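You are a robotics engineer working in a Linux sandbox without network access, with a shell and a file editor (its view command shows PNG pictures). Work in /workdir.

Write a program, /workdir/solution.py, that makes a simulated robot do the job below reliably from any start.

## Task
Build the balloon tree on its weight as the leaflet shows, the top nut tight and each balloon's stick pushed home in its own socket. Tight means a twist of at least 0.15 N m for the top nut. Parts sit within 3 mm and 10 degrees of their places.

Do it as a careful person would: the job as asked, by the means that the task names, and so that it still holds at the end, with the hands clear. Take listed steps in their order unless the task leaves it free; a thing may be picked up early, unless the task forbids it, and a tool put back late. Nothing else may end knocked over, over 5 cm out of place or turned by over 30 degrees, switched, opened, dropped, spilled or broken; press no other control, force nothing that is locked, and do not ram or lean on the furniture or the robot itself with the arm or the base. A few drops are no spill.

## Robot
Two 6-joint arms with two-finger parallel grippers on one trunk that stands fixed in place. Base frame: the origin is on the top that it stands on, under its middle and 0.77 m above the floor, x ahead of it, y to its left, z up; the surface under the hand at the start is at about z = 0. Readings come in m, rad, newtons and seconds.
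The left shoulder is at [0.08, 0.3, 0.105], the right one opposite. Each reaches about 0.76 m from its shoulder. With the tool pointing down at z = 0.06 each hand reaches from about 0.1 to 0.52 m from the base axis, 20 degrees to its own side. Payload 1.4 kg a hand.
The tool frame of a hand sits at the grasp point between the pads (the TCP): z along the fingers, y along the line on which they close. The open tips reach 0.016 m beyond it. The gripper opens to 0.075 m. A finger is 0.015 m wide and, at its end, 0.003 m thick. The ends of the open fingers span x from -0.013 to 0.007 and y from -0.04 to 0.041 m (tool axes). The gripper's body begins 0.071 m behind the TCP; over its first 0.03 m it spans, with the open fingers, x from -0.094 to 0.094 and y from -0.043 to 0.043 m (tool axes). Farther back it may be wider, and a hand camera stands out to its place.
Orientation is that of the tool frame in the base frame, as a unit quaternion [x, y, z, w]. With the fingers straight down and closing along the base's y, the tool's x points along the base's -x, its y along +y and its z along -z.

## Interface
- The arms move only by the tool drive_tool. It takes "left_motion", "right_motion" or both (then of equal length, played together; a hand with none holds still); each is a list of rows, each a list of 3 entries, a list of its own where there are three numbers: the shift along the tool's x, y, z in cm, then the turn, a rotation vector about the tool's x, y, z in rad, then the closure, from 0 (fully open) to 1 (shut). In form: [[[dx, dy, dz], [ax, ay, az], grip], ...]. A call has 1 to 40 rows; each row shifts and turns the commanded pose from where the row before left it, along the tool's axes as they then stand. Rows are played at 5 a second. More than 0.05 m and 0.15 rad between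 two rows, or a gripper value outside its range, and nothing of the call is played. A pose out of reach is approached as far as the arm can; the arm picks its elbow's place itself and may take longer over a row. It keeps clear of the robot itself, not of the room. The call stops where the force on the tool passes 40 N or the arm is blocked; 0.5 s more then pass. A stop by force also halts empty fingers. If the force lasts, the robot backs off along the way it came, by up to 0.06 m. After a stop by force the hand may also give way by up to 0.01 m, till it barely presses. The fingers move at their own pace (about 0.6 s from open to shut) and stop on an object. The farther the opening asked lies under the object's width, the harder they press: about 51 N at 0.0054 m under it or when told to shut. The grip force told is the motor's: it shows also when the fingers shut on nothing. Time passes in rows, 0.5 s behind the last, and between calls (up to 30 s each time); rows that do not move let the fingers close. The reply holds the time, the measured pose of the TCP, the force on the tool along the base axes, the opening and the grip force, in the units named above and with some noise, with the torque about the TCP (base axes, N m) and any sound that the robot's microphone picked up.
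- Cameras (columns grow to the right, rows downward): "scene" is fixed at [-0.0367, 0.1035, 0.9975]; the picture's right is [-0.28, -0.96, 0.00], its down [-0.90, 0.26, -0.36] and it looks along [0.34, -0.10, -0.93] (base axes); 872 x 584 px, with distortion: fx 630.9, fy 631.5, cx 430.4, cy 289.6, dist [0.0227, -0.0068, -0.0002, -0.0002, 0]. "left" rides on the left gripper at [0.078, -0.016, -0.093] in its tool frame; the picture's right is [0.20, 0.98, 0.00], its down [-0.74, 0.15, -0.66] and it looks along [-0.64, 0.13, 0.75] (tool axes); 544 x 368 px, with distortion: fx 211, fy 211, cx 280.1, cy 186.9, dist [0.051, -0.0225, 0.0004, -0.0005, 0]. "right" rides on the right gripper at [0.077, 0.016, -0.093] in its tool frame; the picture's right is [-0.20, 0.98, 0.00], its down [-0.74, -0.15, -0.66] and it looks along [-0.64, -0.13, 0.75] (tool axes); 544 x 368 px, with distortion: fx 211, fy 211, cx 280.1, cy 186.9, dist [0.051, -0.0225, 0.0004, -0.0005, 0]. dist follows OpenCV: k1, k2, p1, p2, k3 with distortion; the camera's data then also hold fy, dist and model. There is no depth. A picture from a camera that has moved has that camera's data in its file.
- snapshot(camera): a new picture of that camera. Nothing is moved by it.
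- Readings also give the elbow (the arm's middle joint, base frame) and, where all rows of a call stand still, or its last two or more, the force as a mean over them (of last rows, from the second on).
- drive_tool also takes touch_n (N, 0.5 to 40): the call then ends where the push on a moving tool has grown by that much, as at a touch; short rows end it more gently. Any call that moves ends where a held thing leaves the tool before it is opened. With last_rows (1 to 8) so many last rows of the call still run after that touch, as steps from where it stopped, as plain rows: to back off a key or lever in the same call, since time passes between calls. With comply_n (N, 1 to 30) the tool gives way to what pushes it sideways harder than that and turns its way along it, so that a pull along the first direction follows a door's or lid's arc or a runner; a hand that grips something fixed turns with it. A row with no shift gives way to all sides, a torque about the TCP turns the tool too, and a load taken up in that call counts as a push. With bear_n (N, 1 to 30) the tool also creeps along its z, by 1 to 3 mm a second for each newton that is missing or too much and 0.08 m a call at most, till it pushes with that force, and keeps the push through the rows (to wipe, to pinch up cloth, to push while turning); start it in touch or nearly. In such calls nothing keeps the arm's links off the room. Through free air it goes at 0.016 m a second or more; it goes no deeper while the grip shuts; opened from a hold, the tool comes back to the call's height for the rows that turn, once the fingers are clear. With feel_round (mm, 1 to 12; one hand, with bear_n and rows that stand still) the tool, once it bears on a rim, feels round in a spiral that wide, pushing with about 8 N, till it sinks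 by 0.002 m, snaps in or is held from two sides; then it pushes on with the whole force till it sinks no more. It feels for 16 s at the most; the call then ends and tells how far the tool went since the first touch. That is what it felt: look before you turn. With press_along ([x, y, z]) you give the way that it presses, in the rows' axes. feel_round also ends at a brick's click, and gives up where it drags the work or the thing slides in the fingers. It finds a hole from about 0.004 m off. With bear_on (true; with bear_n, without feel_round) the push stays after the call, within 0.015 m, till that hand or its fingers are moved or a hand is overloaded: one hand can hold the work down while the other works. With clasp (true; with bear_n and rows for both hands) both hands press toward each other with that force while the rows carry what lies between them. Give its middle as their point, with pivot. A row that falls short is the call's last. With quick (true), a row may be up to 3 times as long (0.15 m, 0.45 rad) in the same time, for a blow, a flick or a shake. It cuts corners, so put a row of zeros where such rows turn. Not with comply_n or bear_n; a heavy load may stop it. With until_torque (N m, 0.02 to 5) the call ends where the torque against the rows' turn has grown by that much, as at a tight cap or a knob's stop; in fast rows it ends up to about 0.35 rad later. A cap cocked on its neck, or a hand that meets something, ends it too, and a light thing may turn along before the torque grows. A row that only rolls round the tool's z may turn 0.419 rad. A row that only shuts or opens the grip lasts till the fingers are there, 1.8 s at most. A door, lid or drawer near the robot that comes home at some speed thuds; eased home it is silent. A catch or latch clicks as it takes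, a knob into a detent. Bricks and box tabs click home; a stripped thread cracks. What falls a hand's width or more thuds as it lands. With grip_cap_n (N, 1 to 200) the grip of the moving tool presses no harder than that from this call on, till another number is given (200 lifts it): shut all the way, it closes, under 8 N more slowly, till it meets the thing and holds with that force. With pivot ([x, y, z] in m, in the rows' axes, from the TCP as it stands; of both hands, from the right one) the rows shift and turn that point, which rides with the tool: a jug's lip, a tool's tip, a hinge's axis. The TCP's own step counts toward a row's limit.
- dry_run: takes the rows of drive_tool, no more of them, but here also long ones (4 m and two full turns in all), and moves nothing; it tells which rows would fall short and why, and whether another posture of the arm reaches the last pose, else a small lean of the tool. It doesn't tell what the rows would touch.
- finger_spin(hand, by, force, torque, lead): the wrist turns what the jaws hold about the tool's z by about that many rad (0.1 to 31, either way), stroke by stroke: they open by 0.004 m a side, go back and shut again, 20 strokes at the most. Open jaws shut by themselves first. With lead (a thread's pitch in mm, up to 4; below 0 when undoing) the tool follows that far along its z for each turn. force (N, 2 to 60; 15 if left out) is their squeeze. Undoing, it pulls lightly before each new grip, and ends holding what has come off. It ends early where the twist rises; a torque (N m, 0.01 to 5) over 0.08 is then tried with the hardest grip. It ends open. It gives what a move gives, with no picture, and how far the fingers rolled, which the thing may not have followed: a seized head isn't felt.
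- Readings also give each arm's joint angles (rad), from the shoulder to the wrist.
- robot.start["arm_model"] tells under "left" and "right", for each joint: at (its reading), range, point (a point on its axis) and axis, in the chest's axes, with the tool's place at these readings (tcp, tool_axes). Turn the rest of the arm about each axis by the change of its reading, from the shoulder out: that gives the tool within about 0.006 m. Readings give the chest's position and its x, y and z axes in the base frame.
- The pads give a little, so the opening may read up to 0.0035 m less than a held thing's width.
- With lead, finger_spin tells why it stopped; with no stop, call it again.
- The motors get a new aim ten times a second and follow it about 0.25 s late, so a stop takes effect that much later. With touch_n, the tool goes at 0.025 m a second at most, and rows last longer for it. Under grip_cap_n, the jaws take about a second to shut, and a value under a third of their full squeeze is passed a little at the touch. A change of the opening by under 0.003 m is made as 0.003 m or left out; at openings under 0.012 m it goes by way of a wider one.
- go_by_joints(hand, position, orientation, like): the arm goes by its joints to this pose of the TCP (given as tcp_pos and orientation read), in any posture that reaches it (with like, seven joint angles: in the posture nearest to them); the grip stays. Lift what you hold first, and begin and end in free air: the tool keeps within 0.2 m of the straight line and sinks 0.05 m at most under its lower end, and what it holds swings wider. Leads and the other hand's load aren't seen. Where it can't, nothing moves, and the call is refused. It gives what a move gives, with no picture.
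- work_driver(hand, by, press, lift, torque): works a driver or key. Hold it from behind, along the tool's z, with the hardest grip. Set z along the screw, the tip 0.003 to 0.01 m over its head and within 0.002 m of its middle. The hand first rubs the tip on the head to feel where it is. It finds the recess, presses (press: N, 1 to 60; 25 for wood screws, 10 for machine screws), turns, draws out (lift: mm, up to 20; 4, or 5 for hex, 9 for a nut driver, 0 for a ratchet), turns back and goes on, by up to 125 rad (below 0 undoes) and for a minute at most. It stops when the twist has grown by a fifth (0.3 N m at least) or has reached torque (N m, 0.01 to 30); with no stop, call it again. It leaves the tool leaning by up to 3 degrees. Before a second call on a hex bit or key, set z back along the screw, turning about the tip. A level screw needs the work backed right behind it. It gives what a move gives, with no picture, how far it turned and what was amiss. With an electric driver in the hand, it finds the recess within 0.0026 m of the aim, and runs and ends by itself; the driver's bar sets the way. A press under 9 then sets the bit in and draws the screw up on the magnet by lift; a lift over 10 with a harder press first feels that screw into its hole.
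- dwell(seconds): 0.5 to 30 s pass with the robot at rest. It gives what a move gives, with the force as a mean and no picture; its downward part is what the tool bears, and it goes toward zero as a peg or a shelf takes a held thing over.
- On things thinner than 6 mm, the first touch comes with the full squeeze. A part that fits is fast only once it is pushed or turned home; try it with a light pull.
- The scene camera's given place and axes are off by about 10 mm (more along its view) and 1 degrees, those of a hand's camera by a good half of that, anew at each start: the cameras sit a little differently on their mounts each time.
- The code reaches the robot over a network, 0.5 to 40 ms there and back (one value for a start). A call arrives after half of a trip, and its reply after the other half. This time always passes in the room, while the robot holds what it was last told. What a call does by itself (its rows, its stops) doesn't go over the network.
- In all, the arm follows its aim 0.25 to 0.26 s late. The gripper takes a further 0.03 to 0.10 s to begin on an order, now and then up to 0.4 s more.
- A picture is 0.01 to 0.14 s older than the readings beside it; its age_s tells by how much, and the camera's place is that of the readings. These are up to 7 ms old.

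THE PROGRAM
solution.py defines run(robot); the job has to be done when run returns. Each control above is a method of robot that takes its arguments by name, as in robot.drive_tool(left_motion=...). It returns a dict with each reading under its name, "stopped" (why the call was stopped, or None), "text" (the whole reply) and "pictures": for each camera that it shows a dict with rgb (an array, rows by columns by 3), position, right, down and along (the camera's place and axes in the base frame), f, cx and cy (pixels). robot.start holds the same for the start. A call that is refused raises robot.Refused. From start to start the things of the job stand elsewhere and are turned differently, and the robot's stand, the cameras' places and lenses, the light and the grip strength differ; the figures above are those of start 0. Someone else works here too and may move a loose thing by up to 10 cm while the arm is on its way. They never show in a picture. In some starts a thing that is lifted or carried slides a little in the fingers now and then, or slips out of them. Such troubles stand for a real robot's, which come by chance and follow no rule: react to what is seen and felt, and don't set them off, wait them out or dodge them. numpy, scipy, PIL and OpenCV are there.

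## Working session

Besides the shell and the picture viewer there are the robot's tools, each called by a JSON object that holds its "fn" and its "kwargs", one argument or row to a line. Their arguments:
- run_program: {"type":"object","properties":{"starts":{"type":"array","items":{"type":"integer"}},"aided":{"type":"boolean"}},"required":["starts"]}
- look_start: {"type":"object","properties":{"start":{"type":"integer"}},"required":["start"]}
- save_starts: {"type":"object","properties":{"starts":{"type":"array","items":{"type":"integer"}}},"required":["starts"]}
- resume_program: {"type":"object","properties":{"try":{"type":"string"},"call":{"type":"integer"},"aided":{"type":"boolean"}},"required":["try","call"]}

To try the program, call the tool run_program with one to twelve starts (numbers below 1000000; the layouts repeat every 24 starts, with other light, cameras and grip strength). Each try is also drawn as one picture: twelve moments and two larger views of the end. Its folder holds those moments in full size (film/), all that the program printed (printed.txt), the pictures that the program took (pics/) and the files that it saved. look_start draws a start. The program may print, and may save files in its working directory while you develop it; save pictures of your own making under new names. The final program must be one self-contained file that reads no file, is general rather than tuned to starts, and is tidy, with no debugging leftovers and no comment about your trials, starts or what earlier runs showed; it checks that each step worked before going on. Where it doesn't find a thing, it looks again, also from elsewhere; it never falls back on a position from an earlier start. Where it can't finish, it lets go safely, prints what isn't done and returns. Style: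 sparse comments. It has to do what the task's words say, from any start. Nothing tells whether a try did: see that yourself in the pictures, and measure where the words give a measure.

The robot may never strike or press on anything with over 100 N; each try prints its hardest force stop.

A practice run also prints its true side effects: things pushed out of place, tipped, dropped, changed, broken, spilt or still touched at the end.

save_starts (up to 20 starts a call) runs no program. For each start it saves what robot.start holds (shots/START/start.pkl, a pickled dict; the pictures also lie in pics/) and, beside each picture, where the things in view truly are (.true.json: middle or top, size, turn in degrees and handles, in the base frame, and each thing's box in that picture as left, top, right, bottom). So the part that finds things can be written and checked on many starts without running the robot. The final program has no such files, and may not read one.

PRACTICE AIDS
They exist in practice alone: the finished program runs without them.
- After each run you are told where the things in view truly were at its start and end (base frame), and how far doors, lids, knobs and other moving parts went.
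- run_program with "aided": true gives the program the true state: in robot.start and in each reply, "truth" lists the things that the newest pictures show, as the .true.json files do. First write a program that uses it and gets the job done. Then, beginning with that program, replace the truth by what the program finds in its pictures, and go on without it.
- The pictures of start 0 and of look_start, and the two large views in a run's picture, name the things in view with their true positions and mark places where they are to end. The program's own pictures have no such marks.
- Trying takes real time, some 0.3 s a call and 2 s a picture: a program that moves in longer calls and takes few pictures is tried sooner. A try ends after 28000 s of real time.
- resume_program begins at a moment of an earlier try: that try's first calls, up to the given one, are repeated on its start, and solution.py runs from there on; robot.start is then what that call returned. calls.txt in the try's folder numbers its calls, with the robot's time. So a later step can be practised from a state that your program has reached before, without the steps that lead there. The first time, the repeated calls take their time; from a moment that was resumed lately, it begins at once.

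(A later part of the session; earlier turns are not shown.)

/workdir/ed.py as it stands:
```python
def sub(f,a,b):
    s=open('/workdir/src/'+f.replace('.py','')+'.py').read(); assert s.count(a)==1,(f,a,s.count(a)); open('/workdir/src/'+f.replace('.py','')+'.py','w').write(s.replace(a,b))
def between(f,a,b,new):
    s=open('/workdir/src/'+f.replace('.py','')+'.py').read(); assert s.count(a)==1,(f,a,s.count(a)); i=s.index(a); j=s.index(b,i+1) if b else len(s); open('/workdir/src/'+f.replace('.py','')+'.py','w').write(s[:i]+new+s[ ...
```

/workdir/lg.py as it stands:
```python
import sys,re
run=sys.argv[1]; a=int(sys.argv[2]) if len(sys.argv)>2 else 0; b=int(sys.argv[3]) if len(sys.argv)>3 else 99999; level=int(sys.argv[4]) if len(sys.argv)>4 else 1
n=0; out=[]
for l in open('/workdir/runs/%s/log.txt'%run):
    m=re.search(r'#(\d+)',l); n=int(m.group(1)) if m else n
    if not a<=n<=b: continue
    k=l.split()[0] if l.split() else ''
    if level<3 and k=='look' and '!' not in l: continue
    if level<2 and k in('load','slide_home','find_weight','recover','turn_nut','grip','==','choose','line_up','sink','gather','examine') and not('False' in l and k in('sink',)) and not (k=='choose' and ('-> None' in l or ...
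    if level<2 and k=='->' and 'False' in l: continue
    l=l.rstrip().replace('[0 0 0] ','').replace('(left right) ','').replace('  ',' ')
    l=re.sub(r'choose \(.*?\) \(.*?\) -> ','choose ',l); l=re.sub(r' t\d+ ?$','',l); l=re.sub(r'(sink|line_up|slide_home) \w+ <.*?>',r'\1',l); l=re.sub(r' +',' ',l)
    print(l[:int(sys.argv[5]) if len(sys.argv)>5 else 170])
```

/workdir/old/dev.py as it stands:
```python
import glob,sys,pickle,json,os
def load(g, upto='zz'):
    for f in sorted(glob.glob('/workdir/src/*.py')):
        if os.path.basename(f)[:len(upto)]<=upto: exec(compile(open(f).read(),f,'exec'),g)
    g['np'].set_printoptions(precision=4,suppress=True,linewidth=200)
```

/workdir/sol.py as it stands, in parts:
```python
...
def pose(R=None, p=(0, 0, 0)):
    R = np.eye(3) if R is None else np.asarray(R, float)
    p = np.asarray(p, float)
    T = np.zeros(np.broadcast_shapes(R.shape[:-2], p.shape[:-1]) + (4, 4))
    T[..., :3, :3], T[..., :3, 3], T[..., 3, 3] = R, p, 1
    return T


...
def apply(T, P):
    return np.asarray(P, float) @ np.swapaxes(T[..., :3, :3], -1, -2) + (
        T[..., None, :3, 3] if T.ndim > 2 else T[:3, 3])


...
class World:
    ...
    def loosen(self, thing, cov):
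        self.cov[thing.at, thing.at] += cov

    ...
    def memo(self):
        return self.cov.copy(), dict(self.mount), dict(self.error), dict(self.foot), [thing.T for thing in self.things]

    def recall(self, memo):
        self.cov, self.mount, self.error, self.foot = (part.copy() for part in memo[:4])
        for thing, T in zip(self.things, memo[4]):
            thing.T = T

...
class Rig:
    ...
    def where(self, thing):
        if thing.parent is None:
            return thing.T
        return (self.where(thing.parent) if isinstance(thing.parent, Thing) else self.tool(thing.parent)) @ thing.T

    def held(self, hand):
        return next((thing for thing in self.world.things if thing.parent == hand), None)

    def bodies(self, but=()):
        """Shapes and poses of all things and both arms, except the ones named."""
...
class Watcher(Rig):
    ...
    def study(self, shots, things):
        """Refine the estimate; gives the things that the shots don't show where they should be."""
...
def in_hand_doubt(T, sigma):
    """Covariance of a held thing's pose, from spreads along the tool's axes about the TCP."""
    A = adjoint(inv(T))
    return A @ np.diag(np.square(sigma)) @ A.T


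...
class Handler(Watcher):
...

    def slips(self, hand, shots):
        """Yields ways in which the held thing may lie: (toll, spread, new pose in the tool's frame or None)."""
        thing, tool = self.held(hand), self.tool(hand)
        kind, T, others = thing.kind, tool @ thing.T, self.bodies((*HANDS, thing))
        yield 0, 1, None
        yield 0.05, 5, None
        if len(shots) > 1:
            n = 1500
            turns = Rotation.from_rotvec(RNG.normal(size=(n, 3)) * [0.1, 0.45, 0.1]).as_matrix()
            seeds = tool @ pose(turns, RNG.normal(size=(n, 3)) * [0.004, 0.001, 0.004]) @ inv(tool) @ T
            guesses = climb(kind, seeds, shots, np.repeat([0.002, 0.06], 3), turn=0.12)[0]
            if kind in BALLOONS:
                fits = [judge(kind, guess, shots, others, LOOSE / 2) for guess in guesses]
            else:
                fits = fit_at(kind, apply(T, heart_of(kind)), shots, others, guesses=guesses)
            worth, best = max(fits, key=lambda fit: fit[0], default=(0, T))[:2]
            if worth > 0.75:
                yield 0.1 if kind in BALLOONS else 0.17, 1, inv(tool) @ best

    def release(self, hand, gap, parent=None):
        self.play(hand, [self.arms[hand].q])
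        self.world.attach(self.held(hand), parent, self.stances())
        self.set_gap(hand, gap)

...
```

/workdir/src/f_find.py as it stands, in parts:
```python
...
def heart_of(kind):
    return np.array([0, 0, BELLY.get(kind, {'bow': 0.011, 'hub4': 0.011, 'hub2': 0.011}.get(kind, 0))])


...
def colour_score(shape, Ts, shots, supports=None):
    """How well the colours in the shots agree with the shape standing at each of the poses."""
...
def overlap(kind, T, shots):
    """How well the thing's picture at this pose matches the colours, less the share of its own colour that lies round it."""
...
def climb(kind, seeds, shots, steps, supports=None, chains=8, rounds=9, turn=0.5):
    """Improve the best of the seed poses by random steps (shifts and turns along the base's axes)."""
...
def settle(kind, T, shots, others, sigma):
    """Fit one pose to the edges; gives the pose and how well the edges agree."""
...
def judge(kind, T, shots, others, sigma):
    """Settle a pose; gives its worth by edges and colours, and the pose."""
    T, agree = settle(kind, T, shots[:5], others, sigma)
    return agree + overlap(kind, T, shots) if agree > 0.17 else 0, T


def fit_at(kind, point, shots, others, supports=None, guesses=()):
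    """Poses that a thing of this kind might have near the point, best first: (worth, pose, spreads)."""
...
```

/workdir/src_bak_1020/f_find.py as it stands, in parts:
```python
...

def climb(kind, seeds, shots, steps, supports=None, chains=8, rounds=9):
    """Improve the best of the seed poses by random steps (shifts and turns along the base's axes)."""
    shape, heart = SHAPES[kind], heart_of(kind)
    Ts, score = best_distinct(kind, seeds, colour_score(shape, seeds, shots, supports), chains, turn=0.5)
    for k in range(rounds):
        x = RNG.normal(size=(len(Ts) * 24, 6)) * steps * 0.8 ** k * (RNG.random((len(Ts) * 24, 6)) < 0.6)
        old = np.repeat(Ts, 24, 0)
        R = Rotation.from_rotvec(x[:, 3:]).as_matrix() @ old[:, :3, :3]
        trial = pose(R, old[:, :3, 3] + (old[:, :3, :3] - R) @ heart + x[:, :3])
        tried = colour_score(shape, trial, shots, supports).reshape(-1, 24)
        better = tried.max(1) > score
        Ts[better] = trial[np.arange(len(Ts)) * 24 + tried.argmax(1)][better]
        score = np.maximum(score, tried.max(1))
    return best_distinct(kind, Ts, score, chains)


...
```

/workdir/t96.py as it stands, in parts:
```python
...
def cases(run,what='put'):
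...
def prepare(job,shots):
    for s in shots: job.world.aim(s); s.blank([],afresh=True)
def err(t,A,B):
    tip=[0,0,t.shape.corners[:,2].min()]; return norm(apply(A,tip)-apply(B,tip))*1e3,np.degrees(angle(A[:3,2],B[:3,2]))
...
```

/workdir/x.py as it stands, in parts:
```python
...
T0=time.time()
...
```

```bash
cd /workdir && cat src/f_find.py
```

```text
# ---------------------------------------------------------------- finding things

RNG = np.random.default_rng(0)
BODY_PAINT = {'purple': 'purple', 'teal': 'teal', 'pink': 'pink', 'star': 'gold', 'bow': 'red', 'nut': 'rose',
              'hub4': 'white', 'hub2': 'white', 'sleeve': 'gold'}
NEEDED = {'purple': 2, 'teal': 2, 'pink': 2, 'star': 1, 'bow': 1, 'nut': 1, 'hub4': 1, 'hub2': 1, 'sleeve': 2}
RESTING = {'sleeve': (0, 90), 'nut': (0, 90), 'bow': (0, 39, 129, 180), 'hub2': (0, 90, 180), 'hub4': (0, 180)}
SUNK = {'bow': 0, **dict.fromkeys(BALLOONS, 0.018)}
LOOSE, SEATED = np.repeat([0.006, 0.24], 3), np.array([0.006, 0.006, 0.001, 0.03, 0.03, 0.24])
EVIDENCE = np.concatenate([PAINT_TABLE + 0.4 * np.clip(1 - PAINT_TABLE - GROUND, 0, 1), [1 - GROUND]])


def heart_of(kind):
    return np.array([0, 0, BELLY.get(kind, {'bow': 0.011, 'hub4': 0.011, 'hub2': 0.011}.get(kind, 0))])


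def floor_height(P, supports):
    height = np.zeros(P.shape[:-1])
    for shape, T in supports:
        top = shape.solids[0][3].max(0)
        inside = (np.abs((P - T[:3, 3]) @ T[:3, :2]) < top[:2] - 0.002).all(-1)
        height = np.maximum(height, inside * top[2])
    return height


def misfit(P, supports):
    """A toll for each set of points that sinks into the tops or floats over them."""
    above = (P[..., 2] - floor_height(P, supports)).min(1)
    return np.minimum(10 * np.maximum(-above, 0), 0.3) + np.minimum(4 * np.maximum(above - 0.008, 0), 0.15)


def colour_score(shape, Ts, shots, supports=None):
    """How well the colours in the shots agree with the shape standing at each of the poses."""
    P = apply(Ts, shape.probes[:, :3])
    N = shape.probes[:, 3:6] @ np.swapaxes(Ts[:, :3, :3], 1, 2)
    paint = shape.probes[:, 6].astype(int)
    total, count = 0, 0
    for shot in shots:
        codes = shot.look_up(P)
        facing = np.sum(N * (shot.C[:3, 3] - Ts[:, None, :3, 3]), -1) >= 0
        seen = (codes >= 0) * np.where(facing, 1, 0.5)
        total = total + EVIDENCE[np.where(facing, paint, -1), codes] * seen
        count = count + seen
    return ((total + 0.3) / (count + 1)).mean(1) - (misfit(P, supports) if supports else 0)


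def overlap(kind, T, shots):
    """How well the thing's picture at this pose matches the colours, less the share of its own colour that lies round it."""
    shape, cell = SHAPES[kind], 0.003 if kind in BALLOONS else 0.0015
    steps = np.arange(-shape.radius - 5 * cell, shape.radius + 5 * cell, cell)
    middle, total, count = apply(T, shape.middle), 0, 0.2
    for shot in shots:
        eye = shot.C[:3, 3]
        P = middle + brick(steps, steps, [0]) @ frame(unit(middle - eye), shot.C[:3, 0]).T
        paint = shape.paint_along(apply(inv(T), eye), (P - eye) @ T[:3, :3]).reshape(len(steps), -1)
        codes = shot.look_up(P).reshape(paint.shape)
        away = ndimage.distance_transform_cdt(paint < 0, 'taxicab')
        inner = (away == 0 if kind in BALLOONS else ndimage.binary_erosion(away == 0)) & (codes >= 0)
        ring = (away > 1) & (away < 5) & (codes >= 0)
        if inner.sum() > 7:
            weights = np.bincount(paint[inner])[paint[inner]] ** -0.3
            match = np.average(PAINT_TABLE[paint[inner], codes[inner]], weights=weights)
            share = np.mean(codes[away == 0] >= 0)
            total += share * (match - PAINT[BODY_PAINT[kind]][codes[ring]].sum() / (ring.sum() + 1))
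            count += share
    return total / count


def differ(kind, A, B, shift=0.008, turn=0.35):
    """Whether two poses of a thing are really different, given its symmetry."""
    D, fold = inv(A) @ B, SHAPES[kind].fold
    if kind == 'sleeve' and D[2, 2] < 0:
        D = D @ pose(rx(PI))
    spin = abs(wrap(heading(swing(D[:3, 2], EZ) @ D[:3, 0]), 2 * PI / fold)) if fold else 0
    return norm(apply(D, heart_of(kind)) - heart_of(kind)) > shift or max(angle(D[:3, 2], EZ), spin) > turn


def best_distinct(kind, Ts, score, n, **apart):
    chosen = []
    for i in np.argsort(-score)[:25 * n]:
        if len(chosen) < n and all(differ(kind, Ts[j], Ts[i], **apart) for j in chosen):
            chosen.append(i)
    return Ts[chosen], score[chosen]


def climb(kind, seeds, shots, steps, supports=None, chains=8, rounds=9, turn=0.5):
    """Improve the best of the seed poses by random steps (shifts and turns along the base's axes)."""
    shape, heart = SHAPES[kind], heart_of(kind)
    Ts, score = best_distinct(kind, seeds, colour_score(shape, seeds, shots, supports), chains, turn=turn)
    for k in range(rounds):
        x = RNG.normal(size=(len(Ts) * 24, 6)) * steps * 0.8 ** k * (RNG.random((len(Ts) * 24, 6)) < 0.6)
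        old = np.repeat(Ts, 24, 0)
        R = Rotation.from_rotvec(x[:, 3:]).as_matrix() @ old[:, :3, :3]
        trial = pose(R, old[:, :3, 3] + (old[:, :3, :3] - R) @ heart + x[:, :3])
        tried = colour_score(shape, trial, shots, supports).reshape(-1, 24)
        better = tried.max(1) > score
        Ts[better] = trial[np.arange(len(Ts)) * 24 + tried.argmax(1)][better]
        score = np.maximum(score, tried.max(1))
    return best_distinct(kind, Ts, score, chains, turn=0.7 * turn)


def find_standing(kind, shots, xs, ys, yaws):
    """The pose of something that stands flat on the table."""
    grid = brick(xs, ys, yaws)
    seeds = pose(rz(grid[:, 2]), grid * [1, 1, 0])
    Ts, score = climb(kind, seeds, shots, [0.015, 0.015, 0, 0, 0, 0.15], chains=3, rounds=10)
    return Ts[0], score[0]


def doubt(kind, T, sigma):
    """Covariance of a pose in its own axes, from spreads along the base's axes about the thing's heart."""
    A = adjoint(pose(T[:3, :3].T, heart_of(kind)))
    return A @ np.diag(np.square(sigma)) @ A.T


def settle(kind, T, shots, others, sigma):
    """Fit one pose to the edges; gives the pose and how well the edges agree."""
    shape, prior = SHAPES[kind], doubt(kind, T, sigma)
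    x, rounds = np.zeros(6), 7
    for turn in range(rounds):
        if turn % 3 == 0:
            edges = [e for e in (Edges(shot, shape, T, shot.bodies + others) for shot in shots) if e.count > 5]
        H, b, A = np.zeros((6, 6)), np.zeros(6), adjoint(T)
        for e in edges:
            e.place(T)
            e.search(1.8 + 0.0045 * e.scale * max(0, 1 - turn / 5) ** 2)
            H6, b6 = e.equations(4e-4)
            H, b = H + A.T @ H6 @ A, b + A.T @ b6
        dx = np.linalg.solve(np.eye(6) + prior @ H, prior) @ (b + H @ x) - x
        x, T = x + dx, T @ twist(dx)
    return T, agreement(edges)


def agreement(edges):
    return sum(e.agreement() * e.count for e in edges) / (sum(e.count for e in edges) + 20)


def clearest(shots, point, n):
    """The shots that show a place best, from different sides."""
    near = point + 0.012 * np.vstack([np.zeros(3), np.eye(3), -np.eye(3)])
    worth = {s: np.mean(s.look_up(near) >= 0) * s.f[0] / max(norm(s.C[:3, 3] - point), 0.1) for s in shots}
    chosen = []
    while len(chosen) < n and worth and max(worth.values()) > 0:
        chosen.append(max(worth, key=worth.get))
        del worth[chosen[-1]]
        for s in worth:
            worth[s] *= min(1, 0.6 + angle(s.C[:3, 3] - point, chosen[-1].C[:3, 3] - point))
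    return chosen


def attitudes(kind):
    yaws = np.arange(24) * PI / 12
    if kind in BALLOONS:
        lying = [rx(pitch) @ rz(roll) for pitch in (1.2, 1.55, 1.85) for roll in (-0.7, -0.3, 0, 0.3, 0.7)]
        return np.concatenate([rz(yaws[:12])] + [rz(yaws) @ R for R in lying])
    spins = np.arange(3) * 2 * PI / 3 / SHAPES[kind].fold if SHAPES[kind].fold else [0]
    return np.concatenate([rz(yaws) @ rx(tilt) @ rz(spin) for tilt in np.linspace(0, PI, 7) for spin in spins])


def at_rest(kind, point, supports):
    """The poses in which a part stays on the top under the point, or stands in a hole of it."""
    turns, floor, found = rz(np.arange(24) * PI / 12), floor_height(point, supports), []
    for tilt in RESTING.get(kind, ()):
        R = np.concatenate([turns @ rx(np.radians(tilt)) @ rz(spin) for spin in ((0, PI / 4) if kind == 'bow' else (0,))])
        p = point - R @ heart_of(kind)
        p[:, 2] = floor - (R @ SHAPES[kind].corners.T)[:, 2].min(1)
        found += list(pose(R, p))
    if kind in SUNK and floor > 0:
        found += list(pose(turns[:12], [point[0], point[1], floor - SUNK[kind]]))
    return np.array(found)


def judge(kind, T, shots, others, sigma):
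    """Settle a pose; gives its worth by edges and colours, and the pose."""
    T, agree = settle(kind, T, shots[:5], others, sigma)
    return agree + overlap(kind, T, shots) if agree > 0.17 else 0, T


def fit_at(kind, point, shots, others, supports=None, guesses=()):
    """Poses that a thing of this kind might have near the point, best first: (worth, pose, spreads)."""
    views = clearest(shots, point, 6)
    if not views:
        return []
    R, step = attitudes(kind), 0.008 if kind in BALLOONS else 0.005
    tries = [(climb(kind, pose(R, point - R @ heart_of(kind)), views, [step] * 3 + [0.25] * 3, supports), LOOSE, 0)]
    resting = at_rest(kind, point, supports) if supports else []
    if len(resting):
        tries.append((climb(kind, resting, views, [step, step, 0, 0, 0, 0.25]), SEATED, 0.1))
    starts = [(T, sigma, bonus) for (Ts, score), sigma, bonus in tries for T in Ts[score > max(score[0] - 0.1, 0.42)][:4]]
    found = []
    for T, sigma, bonus in starts + [(T, LOOSE / 2, 0) for T in guesses]:
        worth, T = judge(kind, T, views, others, sigma)
        afloat = misfit(apply(T[None], SHAPES[kind].probes[:, :3]), supports)[0] if supports and not bonus else 0
        found.append((worth + bonus - afloat, T, sigma))
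    return sorted(found, key=lambda f: -f[0])


class Ballot:
    """Where in a region the shots agree on a colour."""

    def __init__(self, shots, low, high, cell=0.007):
        axes = [np.arange(a, b, cell) for a, b in zip(low, high)] + [np.array([0.012, 0.028, 0.045, 0.1])]
        self.P, self.shots, self.cell = np.stack(np.meshgrid(*axes, indexing='ij'), -1), shots, cell
        self.pixels = []
        for shot in shots:
            uv, _, inside = shot.project(self.P.reshape(-1, 3))
            self.pixels.append((np.flatnonzero(inside), (uv[inside] + 0.5).astype(np.int32) @ [1, shot.size[0]]))

    def peaks(self, kind, n):
        total, count = np.zeros((2, self.P.size // 3))
        for shot, (i, pixel) in zip(self.shots, self.pixels):
            codes = shot.codes.ravel()[pixel]
            total[i] += PAINT[BODY_PAINT[kind]][codes] * (codes >= 0)
            count[i] += codes >= 0
        blur = (0.012 if kind in BALLOONS else 0.005) / self.cell
        votes = ndimage.gaussian_filter((total / (count + 1)).reshape(self.P.shape[:3]), (blur, blur, 0))
        wide = int(9 * blur) + 7
        votes -= np.maximum(ndimage.grey_opening(votes, (wide, 1, 1)), ndimage.grey_opening(votes, (1, wide, 1)))
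        if kind not in BALLOONS:
            votes[..., -1] = 0
        out = []
        while len(out) < n and votes.max() > 0.15:
            out.append(self.P[np.unravel_index(votes.argmax(), votes.shape)])
            votes[norm((self.P - out[-1])[..., :2]) < (0.05 if kind in BALLOONS else 0.022)] = 0
        return out


def find_parts(wanted, shots, known, supports, least=0.8, but=(), guesses=(), low=(0.05, -0.58), high=(0.62, 0.75)):
    """Look for parts that aren't among the known bodies; gives (kind, worth, pose, spreads) for each."""
    ballot, known, found = Ballot(shots, low, high), list(known), []
    for shot in shots:
        shot.blank([body for body in known if not any(body[1] is T for _, T in supports)], afresh=True)
    for kind, n in wanted.items():
        options = [fit for T in guesses for fit in fit_at(kind, apply(T, heart_of(kind)), shots, known, supports, [T])[:1]]
        for point in ballot.peaks(kind, n + 8):
            options += fit_at(kind, point, shots, known, supports)[:1]
            sure = [T for worth, T, _ in options if worth > 1.25]
            if sum(all(differ(kind, A, B, 0.02, 9) for B in sure[:k]) for k, A in enumerate(sure)) >= n:
                break
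        for worth, T, sigma in sorted(options, key=lambda f: -f[0]):
            heart = apply(T, heart_of(kind))[None]
            free = all(shape.distance(apply(inv(B), heart))[0] > 0.005 for shape, B in known)
            refuted = any(kind == other and norm(heart[0] - spot) < 0.015 for other, spot in but)
            if n and free and worth > (1.1 if refuted else least):
                n -= 1
                found.append((kind, worth, T, sigma))
                known.append((SHAPES[kind], T))
                for shot in shots:
                    shot.blank(known[-1:])
    return found


def balance(shots, slabs):
    """Take each camera's colour cast out, going by the grey boards."""
    gains = {}
    for camera in {shot.camera for shot in shots}:
        greys = [BOARD_TINT[None] * 0.3]
        for shot in (s for s in shots if s.camera == camera):
            uv, _, inside = shot.project(np.vstack([apply(t.T, t.shape.probes[:36, :3]) for t in slabs]))
            rgb = shot.colours(uv[inside])
            greys.append(rgb[(PAINT['grey'][colour_code(rgb)] > 0.3) & (rgb[:, 1] > 0.17)])
        greys = np.vstack(greys)
        gains[camera] = np.float32(np.clip(BOARD_TINT / np.median(greys / greys[:, 1:2], 0), 0.87, 1.15) / 255)
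    for shot in shots:
        shot.gain = gains[shot.camera]
    return gains


def hole_darkness(T, shots):
    P = apply(T, np.vstack([np.zeros(3), circle(0.007, 0, 8)]) + BOW_HOLE)
    dips = [0]
    for shot in shots:
        uv, depth, inside = shot.project(P)
        if inside.all() and not shot.hidden(P[:1], shot.bodies)[0]:
            light = shot.colours(uv).sum(1) + 0.03
            dips.append(np.clip(1 - light[0] / np.median(light[1:]), 0, 1) * min(1, shot.f[0] / depth[0] / 1000))
    return sum(dips)


def socket_side(T, shots, bodies):
    """Positive if the nut's socket is on the +z end of the pose: its hole is grey inside, the threaded one dark red."""
    vote = 0
    for shot in shots:
        end = np.sign((shot.C[:3, 3] - T[:3, 3]) @ T[:3, 2])
        z = end * NUT / 2
        core, face = (apply(T, np.vstack([circle(r, z, 12) for r in radii])) for radii in ((0.0007, 0.0016), (0.0065, 0.009)))
        sight = shot.C[:3, 3] - core.mean(0)
        worth = end * unit(sight) @ T[:3, 2] * (0.15 / max(norm(sight), 0.12)) ** 3
        if worth > 0.25 and shot.project(face)[2].all() and not shot.hidden(np.vstack([core, face[:12]]), shot.bodies + bodies).any():
            (r0, g0, _), (r1, g1, _) = (np.median(shot.colours(shot.project(P)[0]), 0) for P in (core, face))
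            vote += end * worth * np.clip(0.85 - (r0 - g0) / (r0 + g0 + 0.04) * (r1 + g1 + 0.04) / max(r1 - g1, 0.03), -0.6, 0.6)
    return vote


def changed(before, after):
    """Whether something besides the robot has moved between two pictures of the scene camera."""
    a, b = (cv2.GaussianBlur(shot.rgb * shot.gain, (0, 0), 1.5) for shot in (before, after))
    robot = cv2.dilate(((before.codes < 0) | (after.codes < 0)).astype(np.uint8), np.ones((45, 45)))
    moved = (np.abs(a - b * a.mean() / b.mean()).max(2) > 0.12) & (robot == 0)
    return ndimage.binary_opening(moved, np.ones((4, 4))).sum() > 40


def shift_by_colours(world, shots, at, scale, n=160):
    """Move some of the unknowns toward where the colours in the shots suit the things best."""
    dx, score = np.zeros((n, len(world.cov))), np.zeros(n)
    dx[:, at] = scale * RNG.multivariate_normal(np.zeros(len(at)), world.cov[np.ix_(at, at)], n)
    for shot in shots:
        frames, camera = world.aim(shot)
        for thing in world.things:
            T, A = world.locate(thing, frames)
            d = dx @ (A - camera)[:, :-12].T
            if d.any():
                score += colour_score(thing.shape, pose(Rotation.from_rotvec(d[:, 3:]).as_matrix(), d[:, :3]) @ T, [shot])
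    world.nudge(dx[np.argsort(-score)[:n // 16]].mean(0))


def calibrate(world, shots):
    """Fit the arms, their cameras and the things to the shots: first by colours, then by edges."""
    memo, fits = world.memo(), []
    own = {hand: [shot for shot in shots if shot.camera == hand] for hand in HANDS}
    while len(fits) < 4 and all(worth < 0.5 for worth, _ in fits):
        world.recall(memo)
        for scale in (1, 0.8, 0.6, 0.45, 0.3, 0.2):
            for hand in HANDS:
                shift_by_colours(world, own[hand], np.r_[world.error_at[hand], world.foot_at[hand]], scale)
            for thing in world.things:
                shift_by_colours(world, shots, np.r_[thing.at], scale)
        for reach, rounds in ((20, 8), (10, 7), (6, 6)):
            world.cov = memo[0]
            edges = world.absorb(shots, world.things, 0.001, rounds, True, reach)
        worth = min(agreement([e for (shot, key), e in edges.items() if shot in own[hand] and key in world.things]) for hand in HANDS)
        fits.append((worth, world.memo()))
    world.recall(max(fits, key=lambda fit: fit[0])[1])
    for shot in shots:
        world.aim(shot)


def place_scene_camera(world, shot):
    """The fixed camera may see few edges, and many false ones: its fit is begun many times."""
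    memo, fits = world.memo(), []
    for _ in range(20):
        world.recall(memo)
        for scale in (1.5, 1, 0.6, 0.3):
            shift_by_colours(world, [shot], np.r_[world.mount_at['scene']], scale)
        for reach in (10, 5):
            world.cov = memo[0]
            edges = world.absorb([shot], world.things, reach=reach)
        fits.append((agreement(edges.values()), world.memo()))
    world.recall(max(fits, key=lambda fit: fit[0])[1])
    world.aim(shot)


def read_table(world, shots):
    """Calibrate arms and cameras on the boards and the weight, and add these and the leaflet; the first shot is the scene's."""
    for shot in shots:
        world.aim(shot)
        shot.blank([], afresh=True)
    square_on = -PI / 2 + np.linspace(-0.3, 0.3, 4)
    xs = np.arange(0.2, 0.45, 0.03)
    for kind, ys, yaws in (('block', np.arange(0.1, 0.42, 0.03), square_on), ('board', np.arange(-0.38, -0.05, 0.03), square_on),
                           ('weight', np.arange(-0.18, 0.19, 0.03), np.arange(8) * PI / 8)):
        world.add(kind, find_standing(kind, shots, xs, ys, yaws)[0], [0.012, 0.012, 0, 0, 0, 0.06])
    block, board, weight = world.things
    calibrate(world, shots[1:])
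    place_scene_camera(world, shots[0])
    if hole_darkness(weight.T @ pose(rz(PI)), shots) > hole_darkness(weight.T, shots):
        weight.T = weight.T @ pose(rz(PI))
    gains = balance(shots, (block, board))
    for shot in shots:
        shot.blank([(weight.shape, weight.T)], afresh=True)
    T, _ = find_standing('leaflet', shots, np.arange(0.56, 0.76, 0.03), np.arange(-0.3, 0.2, 0.05), square_on)
    world.add('leaflet', T, [0.015, 0.008, 0, 0, 0, 0.04])
    return gains
```

```bash
cd /workdir && export OMP_NUM_THREADS=1 OPENBLAS_NUM_THREADS=1 && (time python t96.py put 041_start27) 2>&1 | tail -20; cat src/c_models.py | sed -n 1,153p
```

```text
start27 100 slee a23/ 3 0.59  0.1/ 0/0.61 |  0.5/ 1/0.58 |  0.2/ 0/0.59 cpu2
start27 149 bow a0/z 3 0.46  0.4/ 0/0.46 |  1.8/ 5/0.53 |  1.3/ 0/0.51 cpu3
start27 224 hub4 a0/z 3 0.56  0.0/ 0/0.56 |    LOST      |    LOST      cpu4
start27 266 slee a-7/ 3 0.60  0.0/ 0/0.59 |  0.1/ 0/0.58 |  0.2/ 1/0.59 cpu3
start27 326 hub2 a57/ 3 0.56  0.1/ 0/0.56 |  3.1/ 9/0.30 |    LOST      cpu3
start27 380 nut a-58 3 0.57  1.0/ 0/0.54 |  0.2/ 0/0.58 |  0.5/ 0/0.56 cpu3
start27 539 purp a71/ 3 0.60  0.1/ 0/0.59 |  0.5/ 0/0.57 |  0.2/ 0/0.60 cpu4
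start27 573 purp a-46 3 0.53  0.1/ 0/0.54 | 38.7/21/0.20 |  9.3/ 8/0.24 cpu4
start27 639 purp a71/ 3 0.54  0.1/ 0/0.52 |  4.7/ 5/0.32 | 19.0/ 8/0.24 cpu4
start27 719 star a2/z 3 0.47  0.1/ 0/0.47 |  5.5/ 6/0.28 | 13.8/20/0.22 cpu4
start27 775 teal a62/ 3 0.62  0.1/ 0/0.62 |  6.3/ 3/0.60 |  4.1/ 2/0.59 cpu5
start27 836 pink a-48 3 0.63  0.1/ 0/0.63 |  0.0/ 0/0.62 |  0.1/ 0/0.61 cpu5
start27 881 pink a28/ 3 0.35  0.4/ 0/0.35 | 26.2/13/0.48 | 36.1/19/0.32 cpu6
start27 1067 teal a12/ 3 0.57  0.2/ 0/0.59 |  1.6/ 0/0.59 |  2.7/ 2/0.57 cpu6
start27 1168 pink a-48 3 0.61  0.2/ 0/0.60 |  0.4/ 0/0.60 |  0.2/ 0/0.60 cpu6

real	1m0.944s
user	1m0.753s
sys	0m0.156s


def ring_probes(shape, x, y):
    for s in np.linspace(-0.9, 0.9, 6):
        for k in (1, -1):
            shape.probe([[k * (x + 0.02), s * y, 0], [s * x, k * (y + 0.02), 0]], EZ, 'wood')


def slab_shape(x, y, z):
    s = Shape(0.008).solid(brick((-x, x), (-y, y), (0, z)), 'grey', probes=0)
    s.probe(brick(np.linspace(-1, 1, 6) * (x - 0.008), np.linspace(-1, 1, 6) * (y - 0.008), [z]), EZ, 'grey')
    ring_probes(s, x, y)
    return s.done(2)


def leaflet_shape():
    side = ((-0.0965, 0), (0.054, 0.265), (0.057, 0.265), (-0.0935, 0))
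    s = Shape(0.008).solid([[x, y, z] for x in (-0.21, 0.21) for y, z in side], 'white', 1e-3, False, probes=0)
    s.solid([[x, y, z] for x in (-0.2, 0.2) for y, z in ((-0.09, 0), (0.0965, 0), (0.056, 0.26))])
    for x in np.linspace(-0.2, 0.2, 9):
        s.probe([[x, -0.0965 + 0.568 * z, z] for z in (0.006, 0.02, 0.06)], -EY, 'white')
        s.probe([[x, -0.105, 0], [x, -0.125, 0]], EZ, 'wood')
    s.probe(brick((-0.24, -0.222, 0.222, 0.24), (-0.09, -0.07), [0]), EZ, 'wood')
    return s.done(1)


DECK, SHOULDER, ROD_TOP = 0.035, 0.116, 0.1276
BOW_HOLE = np.array([0, -0.048, DECK])


def weight_shape():
    s = Shape(0.005).solid(brick((-0.065, 0.065), (-0.07, 0.07), (0, DECK)), 'navy', probes=0)
    for x, side in ((0.0438, 1), (0.0565, -1), (-0.0438, -1), (-0.0565, 1)):
        s.outline([[x, -side * 0.07, DECK], [x, side * 0.07, DECK]], EZ, 'gold', False)
    rows = np.linspace(-0.062, 0.062, 7)
    s.probe(brick((-0.034, -0.015, 0.015, 0.034), rows, [DECK]), EZ, 'navy')
    s.probe(brick((-0.05, 0.05), rows, [DECK]), EZ, 'gold')
    ring_probes(s, 0.065, 0.07)
    s.step = 0.002
    s.outline(circle(0.0035, 0, 12)[::-1] + BOW_HOLE, EZ, 'any')
    s.solid(np.vstack([square(0.0049, DECK - 0.001), square(0.0049, SHOULDER)]), 'any', probes=0)
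    return s.solid(drum(0.004, SHOULDER - 0.001, 0.004, ROD_TOP, 12), 'any', 3e-4, probes=0).done(1)


SLEEVE, HUB, NUT = 0.0233, 0.0177, 0.034


def sleeve_shape():
    s = Shape(0.002).solid(drum(0.011, -SLEEVE / 2, 0.011, SLEEVE / 2), 'gold', probes=24)
    for turn in (0, PI):
        s.outline(circle(0.0075, SLEEVE / 2), EZ, 'gold', at=pose(rx(turn)))
    return s.done(0)


def socket_poses(azimuths, tilt, radius, z):
    return [pose(rz(np.radians(a))) @ pose(ry(np.radians(tilt)), [radius, 0, z]) for a in azimuths]


SOCKETS = {'hub4': socket_poses((45, 135, 225, 315), 50, 0.03175, 0.0216),
           'hub2': socket_poses((0, 180), 32, 0.0314, 0.0208)}


def hub_shape(sockets):
    s = Shape(0.002).solid(drum(0.014, 0, 0.014, HUB), 'white')
    s.outline(square(0.00515, HUB), EZ, 'white')
    s.outline(square(0.00515, 0), EZ, 'white', at=pose(rx(PI)))
    for at in sockets:
        s.solid(drum(0.0071, -0.021, 0.0071, 0, 16), 'white', at=at, probes=10)
        s.outline(circle(0.0033, 0, 12), EZ, 'white', at=at)
    return s.done(len(sockets))


def nut_shape():
    s = Shape(0.002).solid(drum(0.0127, -NUT / 2, 0.0127, NUT / 2), 'rose', 2e-4, probes=24)
    s.outline(circle(0.0032, NUT / 2, 12), EZ, 'rose')
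    return s.outline(circle(0.0042, NUT / 2, 12), EZ, 'rose', at=pose(rx(PI))).done(0)


PEG = 0.0125


def bow_shape():
    s = Shape(0.002).solid(np.vstack([square(0.014, 0), square(0.014, 0.0015)]), 'plain', probes=0)
    s.probe(brick(*[np.linspace(-0.011, 0.011, 4)] * 2, [0]), -EZ, 'white')
    s.solid(drum(0.003, -PEG, 0.003, 0.001, 12), 'plain', probes=0).probe([[0, 0, -0.011], [0, 0, -0.006]], -EZ, 'white')
    rings = ((0.015, 0.002), (0.02, 0.005), (0.019, 0.01), (0.0145, 0.019), (0.0065, 0.026))
    return s.solid(np.vstack([circle(r, z, 16) for r, z in rings]), 'red', 15e-4, False, probes=30).done(4)


HEART = np.array([[0, 69], [13, 80], [36, 103], [40.5, 112], [41, 124], [34, 133], [21, 138.5], [7, 134], [0, 122]]) / 1000
BELLY = {'pink': 0.108, 'purple': 0.108, 'teal': 0.105, 'star': 0.093}
STICK = 0.0525


def inflated(seam, apex):
    rings = [np.insert(apex + (np.array(seam) - apex) * np.cos(a), 1, 0.016 * np.sin(a), axis=1)
             for a in np.radians([0, 30, -30, 60, -60, 85, -85])]
    return np.vstack(rings)


def balloon_shape(kind):
    s = Shape(0.002)
    s.solid(np.vstack([circle(0.0018, 0, 12), drum(0.003, 0.001, 0.003, STICK + 0.001, 12)]), 'white', 1e-4, False, probes=0)
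    s.solid(np.vstack([circle(0.003, STICK, 12), drum(0.008, 0.061, 0.008, 0.07, 12)]), 'white', 3e-4, False, probes=0)
    s.probe(brick([0], [0], np.linspace(0.024, 0.064, 14)), 0 * EZ, 'white')
    s.step, apex = 0.004, np.array([0, BELLY[kind]])
    if kind == 'teal':
        lobes = [circle(0.04, 0, 20)[:, :2] + apex]
    elif kind == 'star':
        a = np.arange(10) * PI / 5
        rim = np.c_[np.sin(a), np.cos(a)] * np.tile([0.0415, 0.0258], 5)[:, None] + apex
        lobes = [[rim[k - 1], rim[k], rim[k + 1], apex] for k in range(0, 10, 2)]
    else:
        lobes = [HEART, HEART * [-1, 1]]
    for seam in lobes:
        s.solid(inflated(seam, apex), 'gold' if kind == 'star' else kind, 1e-3, False, probes=40 // len(lobes))
    return s.done(2)


def finger_shape():
    """The finger on the tool's +y side, with its pad in the plane y = 0."""
    cuts = [np.array([[xp, 0, z], [xp, yp, z], [xm, 0, z], [xm, ym, z]]) / 1000 for z, xp, yp, xm, ym in (
        (15, 6, 2.8, -4.4, 2.8), (12, 6.8, 2.8, -7.6, 3), (-3, 6.8, 4.8, -20, 4), (-22, 6.8, 10.5, -33, 5),
        (-46, 6.8, 21, -50, 8), (-52, 9, 22, -92, 10), (-63, 13, 24, -92, 12))]
    s = Shape(0.003)
    for k in range(4):
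        s.solid(np.vstack(cuts[k:k + 2]), 'grey', 15e-5, False)
    return s.solid(np.vstack(cuts[4:])).done()


def limb(*solids):
    s = Shape(1)
    for points in solids:
        s.solid(points)
    return s.done()


def axle(radius, half, centre=(0, 0, 0)):
    return apply(pose(rx(PI / 2), centre), drum(radius, -half, radius, half, 8))


BALLOONS = tuple(BELLY)
SHAPES = {'weight': weight_shape(), 'block': slab_shape(0.115, 0.125, 0.022), 'board': slab_shape(0.085, 0.115, 0.018),
          'leaflet': leaflet_shape(), 'sleeve': sleeve_shape(), 'nut': nut_shape(), 'bow': bow_shape(),
          **{kind: hub_shape(at) for kind, at in SOCKETS.items()}, **{kind: balloon_shape(kind) for kind in BALLOONS}}
FINGER = finger_shape()
PALM = limb(brick((-0.094, 0.012), (-0.048, 0.048), (-0.09, -0.063)))
LINKS = [limb(drum(0.05, -0.105, 0.05, -0.04, 8), axle(0.042, 0.05, (0.02, 0, 0))),
         limb(brick((-0.03, 0.03), (-0.036, 0.036), (0, 0.264)), axle(0.04, 0.048, (0, 0, 0.264))),
         limb(brick((-0.09, 0.03), (-0.048, 0.048), (-0.03, 0.06)), brick((-0.087, -0.033), (-0.03, 0.03), (0.05, 0.245))),
         limb(axle(0.032, 0.036), brick((-0.092, -0.03), (-0.031, 0.031), (0, 0.105))),
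         limb(drum(0.032, -0.03, 0.032, 0.04, 8)),
         limb(drum(0.032, -0.13, 0.032, -0.08, 8) - [0.044, 0, 0], brick((-0.02, 0.1), (-0.022, 0.022), (-0.135, -0.09)))]
```

```bash
cd /workdir && export OMP_NUM_THREADS=1 OPENBLAS_NUM_THREADS=1 && cat > t97.py <<'EOF'
import sys
from t96 import *
rng=np.random.default_rng(1)
want=set(map(int,sys.argv[2:]))
for job,h,shots,a in cases(sys.argv[1],'put'):
    if a not in want: continue
    t=job.held(h); T0=t.T; memo=job.world.memo()
    prepare(job,shots); job.world.loosen(t,in_hand_doubt(t.T,2*SLIDE)); job.study(shots,[t]); ref,ag=t.T,t.agreement
    refw=job.where(t); print('==',a,t.kind,'ref agree %.2f overlap %.2f colour %.2f'%(ag,overlap(t.kind,refw,shots),colour_score(t.shape,refw[None],shots)[0]))
    for ang in (.22,-.22):
        job.world.recall(memo); t.T=pose(ry(ang),rng.normal(size=3)*[.003,0,.003])@T0; prepare(job,shots)
        tool=job.tool(h); T=tool@t.T; others=job.bodies((*HANDS,t)); kind=t.kind
        print(' ref under prior cams: colour %.2f'%colour_score(t.shape,(tool@ref)[None],shots)[0], 'judge %.2f'%judge(kind,tool@ref,shots,others,LOOSE/2)[0])
        n=1500
        turns = Rotation.from_rotvec(RNG.normal(size=(n, 3)) * [0.1, 0.45, 0.1]).as_matrix()
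        seeds = tool @ pose(turns, RNG.normal(size=(n, 3)) * [0.004, 0.001, 0.004]) @ inv(tool) @ T
        guesses,sc = climb(kind, seeds, shots, np.repeat([0.002, 0.06], 3), turn=0.12)
        for g,s in zip(guesses,sc):
            w,J=judge(kind,g,shots,others,LOOSE/2)
            print('   guess %4.1f/%2.0f col %.2f -> %4.1f/%2.0f worth %.2f'%(*err(t,inv(tool)@g,ref),s,*err(t,inv(tool)@J,ref),w))
EOF
python t97.py 041_start27 224 573 719 881
```

```text
== 224 hub4 ref agree 0.56 overlap 0.15 colour 0.51
 ref under prior cams: colour 0.50 judge 0.71
   guess  5.8/ 9 col 0.61 ->  4.4/ 8 worth 0.41
   guess  8.4/16 col 0.61 ->  8.0/17 worth 0.00
   guess  6.5/12 col 0.61 ->  5.9/12 worth 0.32
   guess 13.3/23 col 0.60 -> 12.5/23 worth 0.27
   guess  9.8/21 col 0.60 ->  9.6/21 worth 0.00
   guess 10.3/12 col 0.59 -> 10.7/12 worth 0.00
   guess 15.6/23 col 0.59 -> 15.6/22 worth 0.00
 ref under prior cams: colour 0.50 judge 0.71
   guess 27.6/33 col 0.65 -> 26.8/31 worth 0.00
   guess 37.9/37 col 0.64 -> 37.6/38 worth 0.00
   guess 35.2/41 col 0.64 -> 34.6/41 worth 0.00
   guess 36.1/31 col 0.63 -> 35.5/32 worth 0.00
   guess 35.2/41 col 0.62 -> 35.2/41 worth 0.00
   guess  8.3/16 col 0.62 ->  7.8/16 worth 0.32
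   guess 32.5/28 col 0.61 -> 31.2/27 worth 0.00
   guess 21.6/24 col 0.60 -> 21.5/24 worth 0.00
== 573 purple ref agree 0.53 overlap 0.58 colour 0.43
 ref under prior cams: colour 0.43 judge 1.09
   guess 35.2/21 col 0.58 -> 34.0/20 worth 0.75
   guess 14.2/10 col 0.54 -> 13.4/ 9 worth 0.66
   guess 33.8/19 col 0.54 -> 31.9/18 worth 0.79
   guess 28.2/14 col 0.54 -> 28.8/14 worth 0.71
   guess 10.1/ 8 col 0.53 ->  9.0/ 8 worth 0.83
 ref under prior cams: colour 0.43 judge 1.09
   guess 37.5/25 col 0.59 -> 37.2/24 worth 0.00
   guess 32.5/24 col 0.56 -> 33.4/24 worth 0.00
   guess 36.6/20 col 0.56 -> 35.1/18 worth 0.82
   guess 31.4/15 col 0.52 -> 31.7/15 worth 0.82
   guess 27.7/12 col 0.51 -> 28.0/13 worth 0.00
   guess 17.3/17 col 0.51 -> 16.2/17 worth 0.00
   guess 13.7/ 8 col 0.50 -> 13.0/ 8 worth 0.00
== 719 star ref agree 0.47 overlap 0.18 colour 0.31
 ref under prior cams: colour 0.31 judge 0.51
   guess 15.9/25 col 0.45 -> 18.1/24 worth 0.00
   guess 13.2/31 col 0.41 -> 13.1/31 worth 0.00
   guess 16.8/31 col 0.40 -> 16.1/31 worth 0.00
   guess 34.6/47 col 0.38 -> 33.2/45 worth 0.00
   guess 22.8/36 col 0.37 -> 21.5/34 worth 0.20
   guess 28.5/47 col 0.37 -> 28.6/47 worth 0.00
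   guess 19.5/35 col 0.36 -> 18.6/34 worth 0.00
 ref under prior cams: colour 0.31 judge 0.51
   guess 15.4/27 col 0.43 -> 17.2/26 worth 0.00
   guess 19.5/17 col 0.43 -> 20.3/16 worth 0.00
   guess 37.4/50 col 0.38 -> 37.4/50 worth 0.00
   guess 37.5/50 col 0.38 -> 36.5/49 worth 0.00
   guess 18.0/27 col 0.38 -> 16.5/27 worth 0.00
   guess 31.4/50 col 0.38 -> 30.6/50 worth 0.00
   guess 17.7/37 col 0.37 -> 18.5/37 worth 0.00
== 881 pink ref agree 0.35 overlap 0.62 colour 0.56
 ref under prior cams: colour 0.56 judge 0.97
   guess 89.8/51 col 0.62 -> 88.8/50 worth 0.74
   guess  9.9/ 5 col 0.61 ->  8.1/ 4 worth 0.93
   guess  9.8/ 4 col 0.61 ->  6.1/ 2 worth 0.96
   guess 95.0/52 col 0.61 -> 96.4/52 worth 0.71
   guess 50.0/24 col 0.60 -> 48.4/23 worth 0.75
   guess 43.4/20 col 0.60 -> 38.2/18 worth 0.85
   guess  6.1/ 3 col 0.58 ->  4.2/ 2 worth 0.93
 ref under prior cams: colour 0.56 judge 0.97
   guess 102.6/58 col 0.63 -> 100.9/56 worth 0.53
   guess 96.2/55 col 0.63 -> 95.5/54 worth 0.66
   guess 11.8/ 5 col 0.62 ->  8.5/ 4 worth 0.91
   guess 140.8/79 col 0.62 -> 140.9/80 worth 0.43
   guess 10.8/ 5 col 0.61 ->  6.1/ 2 worth 0.95
   guess 57.1/33 col 0.59 -> 53.7/31 worth 0.82
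```

```bash
cd /workdir && export OMP_NUM_THREADS=1 OPENBLAS_NUM_THREADS=1 && cat > e1.py <<'EOF'
from ed import *
between('k_job','    def slips(self, hand, shots):','    def release(','''    def slips(self, hand, shots):
        """Yields ways in which the held thing may lie: (toll, spread, new pose in the tool's frame or None)."""
        thing, tool, n = self.held(hand), self.tool(hand), 25
        kind, T, others = thing.kind, thing.T, self.bodies((*HANDS, thing))
        yield 0, 1, None
        yield 0.05, 5, None
        if len(shots) > 1:
            slid = tool @ pose(ry(np.linspace(-0.55, 0.55, n)), RNG.normal(size=(n, 3)) * [0.003, 0, 0.003]) @ T
            best = max((settle(kind, guess, shots, others, LOOSE / 2) for guess in slid), key=lambda fit: fit[1])[0]
            yield 0.05, 1, inv(tool) @ best
            for worth, best, _ in [] if kind in BALLOONS else fit_at(kind, apply(tool @ T, heart_of(kind)), shots, others)[:1]:
                if worth > 0.75:
                    yield 0.17, 1, inv(tool) @ best

''')
sub('f_find','chains=8, rounds=9, turn=0.5):','chains=8, rounds=9):')
sub('f_find','chains, turn=turn)','chains, turn=0.5)')
sub('f_find','chains, turn=0.7 * turn)','chains)')
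EOF
python e1.py && python -c "import dev" && (python t96.py put 041_start27 > o1.txt & python t96.py put 041_start17 > o2.txt; wait; cat o1.txt o2.txt)
```

```text
start27 100 slee a28/ 3 0.59  0.1/ 0/0.61 |  0.5/ 1/0.58 |  0.1/ 0/0.58 cpu3
start27 149 bow a0/z 3 0.46  0.4/ 0/0.46 |  1.8/ 5/0.53 |  0.7/ 1/0.51 cpu5
start27 224 hub4 a-19 3 0.56  0.0/ 0/0.56 |  0.0/ 0/0.56 |  0.0/ 0/0.56 cpu5
start27 266 slee a-8/ 3 0.60  0.0/ 0/0.59 |  0.0/ 0/0.60 |  0.0/ 0/0.60 cpu4
start27 326 hub2 a32/ 3 0.56  0.1/ 0/0.56 |  0.1/ 0/0.56 |  0.0/ 0/0.56 cpu5
start27 380 nut a-52 3 0.57  1.0/ 0/0.54 |  0.3/ 0/0.57 |  0.3/ 0/0.57 cpu5
start27 539 purp a71/ 3 0.60  0.1/ 0/0.59 |  0.1/ 0/0.60 |  0.1/ 0/0.60 cpu5
start27 573 purp a-32 3 0.53  0.1/ 0/0.54 |  0.2/ 0/0.53 |  0.2/ 0/0.53 cpu5
start27 639 purp a80/ 3 0.54  0.1/ 0/0.52 |  0.2/ 0/0.55 |  0.2/ 0/0.55 cpu5
start27 719 star a0/z 3 0.47  0.1/ 0/0.47 |  0.3/ 0/0.47 |  0.2/ 0/0.47 cpu5
start27 775 teal a59/ 3 0.62  0.1/ 0/0.62 |  0.1/ 0/0.62 |  0.1/ 0/0.62 cpu6
start27 836 pink a-48 3 0.63  0.1/ 0/0.63 |  0.1/ 0/0.62 |  0.0/ 0/0.62 cpu6
start27 881 pink a24/ 3 0.35 17.3/ 8/0.55 | 17.3/ 8/0.54 | 17.3/ 8/0.54 cpu6
start27 1067 teal a13/ 3 0.57  0.2/ 0/0.59 |  0.2/ 0/0.61 |  7.3/ 4/0.49 cpu7
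start27 1168 pink a-48 3 0.61  0.2/ 0/0.60 |  0.4/ 0/0.61 |  0.3/ 0/0.62 cpu7
start17 117 slee a-47 3 0.43  0.0/ 0/0.43 |  0.2/ 0/0.44 |  0.2/ 0/0.44 cpu4
start17 164 bow a0/z 3 0.46  3.9/11/0.48 |  4.4/10/0.43 |  3.6/ 7/0.49 cpu5
start17 213 bow a-12 3 0.48  1.3/ 3/0.48 |  1.8/ 2/0.48 |  2.4/ 7/0.47 cpu5
start17 271 hub4 a28/ 3 0.44  0.1/ 0/0.43 |  1.5/ 3/0.34 |  0.3/ 0/0.45 cpu6
start17 322 slee a-35 3 0.51  0.1/ 0/0.51 |  1.7/ 4/0.49 |  0.2/ 0/0.50 cpu4
start17 423 hub2 a16/ 3 0.57  0.1/ 0/0.57 |  0.0/ 0/0.57 |  0.1/ 0/0.56 cpu6
start17 478 nut a39/ 3 0.50  0.0/ 0/0.49 |  0.1/ 0/0.50 |  0.0/ 0/0.51 cpu5
start17 730 purp a75/ 3 0.55  0.0/ 0/0.55 |  0.1/ 0/0.54 |  0.1/ 0/0.54 cpu5
start17 801 purp a47/ 3 0.60  0.1/ 0/0.60 |  0.1/ 0/0.62 |  0.2/ 0/0.61 cpu6
start17 871 star a46/ 3 0.42  3.5/ 3/0.50 |  3.5/ 3/0.49 |  3.5/ 3/0.49 cpu6
start17 975 pink a54/ 3 0.58  0.0/ 0/0.58 |  0.1/ 0/0.56 | 13.5/ 6/0.34 cpu8
start17 1053 teal a-56 3 0.62  0.4/ 0/0.63 |  0.8/ 0/0.63 |  0.1/ 0/0.64 cpu7
start17 1128 pink a37/ 3 0.59  0.3/ 0/0.58 |  0.5/ 0/0.58 |  0.2/ 0/0.59 cpu7
start17 1194 teal a-47 3 0.65  0.2/ 0/0.65 |  0.2/ 0/0.64 |  0.2/ 0/0.64 cpu6
```

```bash
cd /workdir && python lg.py 041_start17 150 240 2 170 | head -60; sed -n 1,200p x.py | grep -n "def " | head -40
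```

```text
== ck #150 t233 cpu 35 wall 276
choose (<bow> bow right dome/a0/z8 [ 334 -319 11] None) effort #151
take right bow dome/a0/z8 [ 334 -319 11] 200 #151
 grip right bow dome/a0/z8 (right) 200 -> gap37.3 F[-3 0 5] #160
load bow moved [ 0.1 0.1 0.1 -0.3 0.9 -0. ] gap37.3 F[-1 -1 -5]
fetched block 0/0.00 board 45/0.56
== ck #164 t251 cpu 36 wall 293
choose (<bow> bow right held/a-1/z0 None None) #164
put right <bow> #164
 load bow moved [-1.4 0.5 0.6 -2.7 3. -3.6] gap37.3 F[-4 -5 -2]
 line_up -> rel[ 0.3 -0.4 16.4 -0.1 -0.9 -0.9] gap37.3 F[ 0 0 -4] #176
 feel_in False 0.5,-0.4,3.9 0.6,-0.8,0.6 0.3,-0.7,0.2 -0.3,-0.0,-2.1 0.1,0.4,-2.2 0.1,0.4,-2.3 -0.0,0.8,-2.5 -0.8,-0.2,-2.1 -0.2,0.4,-2.6 -0.0,-0.7,-2.2 1.3,-1.5,-2.1 0.3
 slide_home -> False rel[ 0.7 0.7 10.1 -1.6 0.9 -0.9] gap37.3 F[-2 -3 3] #198
 #204 drive_tool: None | left hand out of reach, approached as far as the arm can: row 6 (row 6: the arm would meet the robot's body; short by 0.006 m and 0.105 rad)
 !! the left arm was held up (in put) #207
== ck (trouble) #207
recover #207
 locate weight -> False [186 22 0] #212
== ck #213 t303 cpu 41 wall 349
choose (<bow> bow right held/a-2/z0 None None) #213
put right <bow> #213
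 load bow moved [-0.6 -0.2 -0.1 -0.2 -3. 0.5] gap37.3 F[4 5 1]
 line_up -> rel[ 0.3 0.2 16. -0.1 0.3 -2.3] gap37.3 F[ 2 3 -1] #225
 feel_in True 0.2,0.1,3.5 0.3,-0.8,1.3 -0.8,-1.4,-2.0 -0.7,-1.3,-2.1 -0.6,-1.2,-2.1 0.7,-0.4,-2.3 -1.0,0.2,-7.8 gap37.3 F[-2 -1 1] #231
 sink 0 1 -> True rel[-0.2 0.5 2.1 0.2 0.2 -0.3] gap37.3 F[2 0 6] #234
 load bow moved [ 0.1 -0.1 0.1 -0.4 0.5 0.4] gap37.3 F[0 0 1]
 slide_home -> True rel[-0.7 0.6 1.5 0.8 0.2 -0.5] gap37.3 F[0 0 1] #238
8:def say(*a):
13:def now(job):
16:def save(job,tag=None):
22:def key(r): return ','.join('%.3f'%x for h in HANDS for x in r[h+'_tcp_pos'])
23:def offline(run,tag):
26:def resumed(robot):
33:def desc(g):
35:def short(a):
44:def true(job,*kinds): return ' | '.join('%s %s y%s t%s'%(KIND[t['name']],[round(c*1e3) for c in t['centre']],t.get('yaw'),t.get('tilt')) for t in job.robot.truth or [] if KIND.get(t['name']) in kinds)
45:def wrap_method(name,enter=True,after=None):
47:    def g(s,*a,**k):
59:def arm(s,h): a=s.arms[h]; return 'gap%.1f F%s'%(a.gap*1e3,a.force.round().astype(int))
60:def rel(s,h,place,S): return 'rel%s %s'%((untwist(inv(s.site(place)@S)@s.where(s.held(h)))*U).round(1),arm(s,h))
70:def feel_in(s,h,p,S,mouth):
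72:    def off(t,p,S,*a):
81:def draw_out(s,h,foot,depth):
85:def set_free_gap(s,h,gap):
92:def relax(s,h):
97:def fetch(s,h,t,g,T):
104:def check_load(s,h,*a):
110:def study(s,shots,things):
125:def snap(s,c):
128:def raw(run,n):
132:def play(s,h,aims,**o):
136:def moves(run):
143:def advance(s):
149:def recover(s):
154:def shot_of(run,n,cam):
156:def full(robot,steps=None):
```

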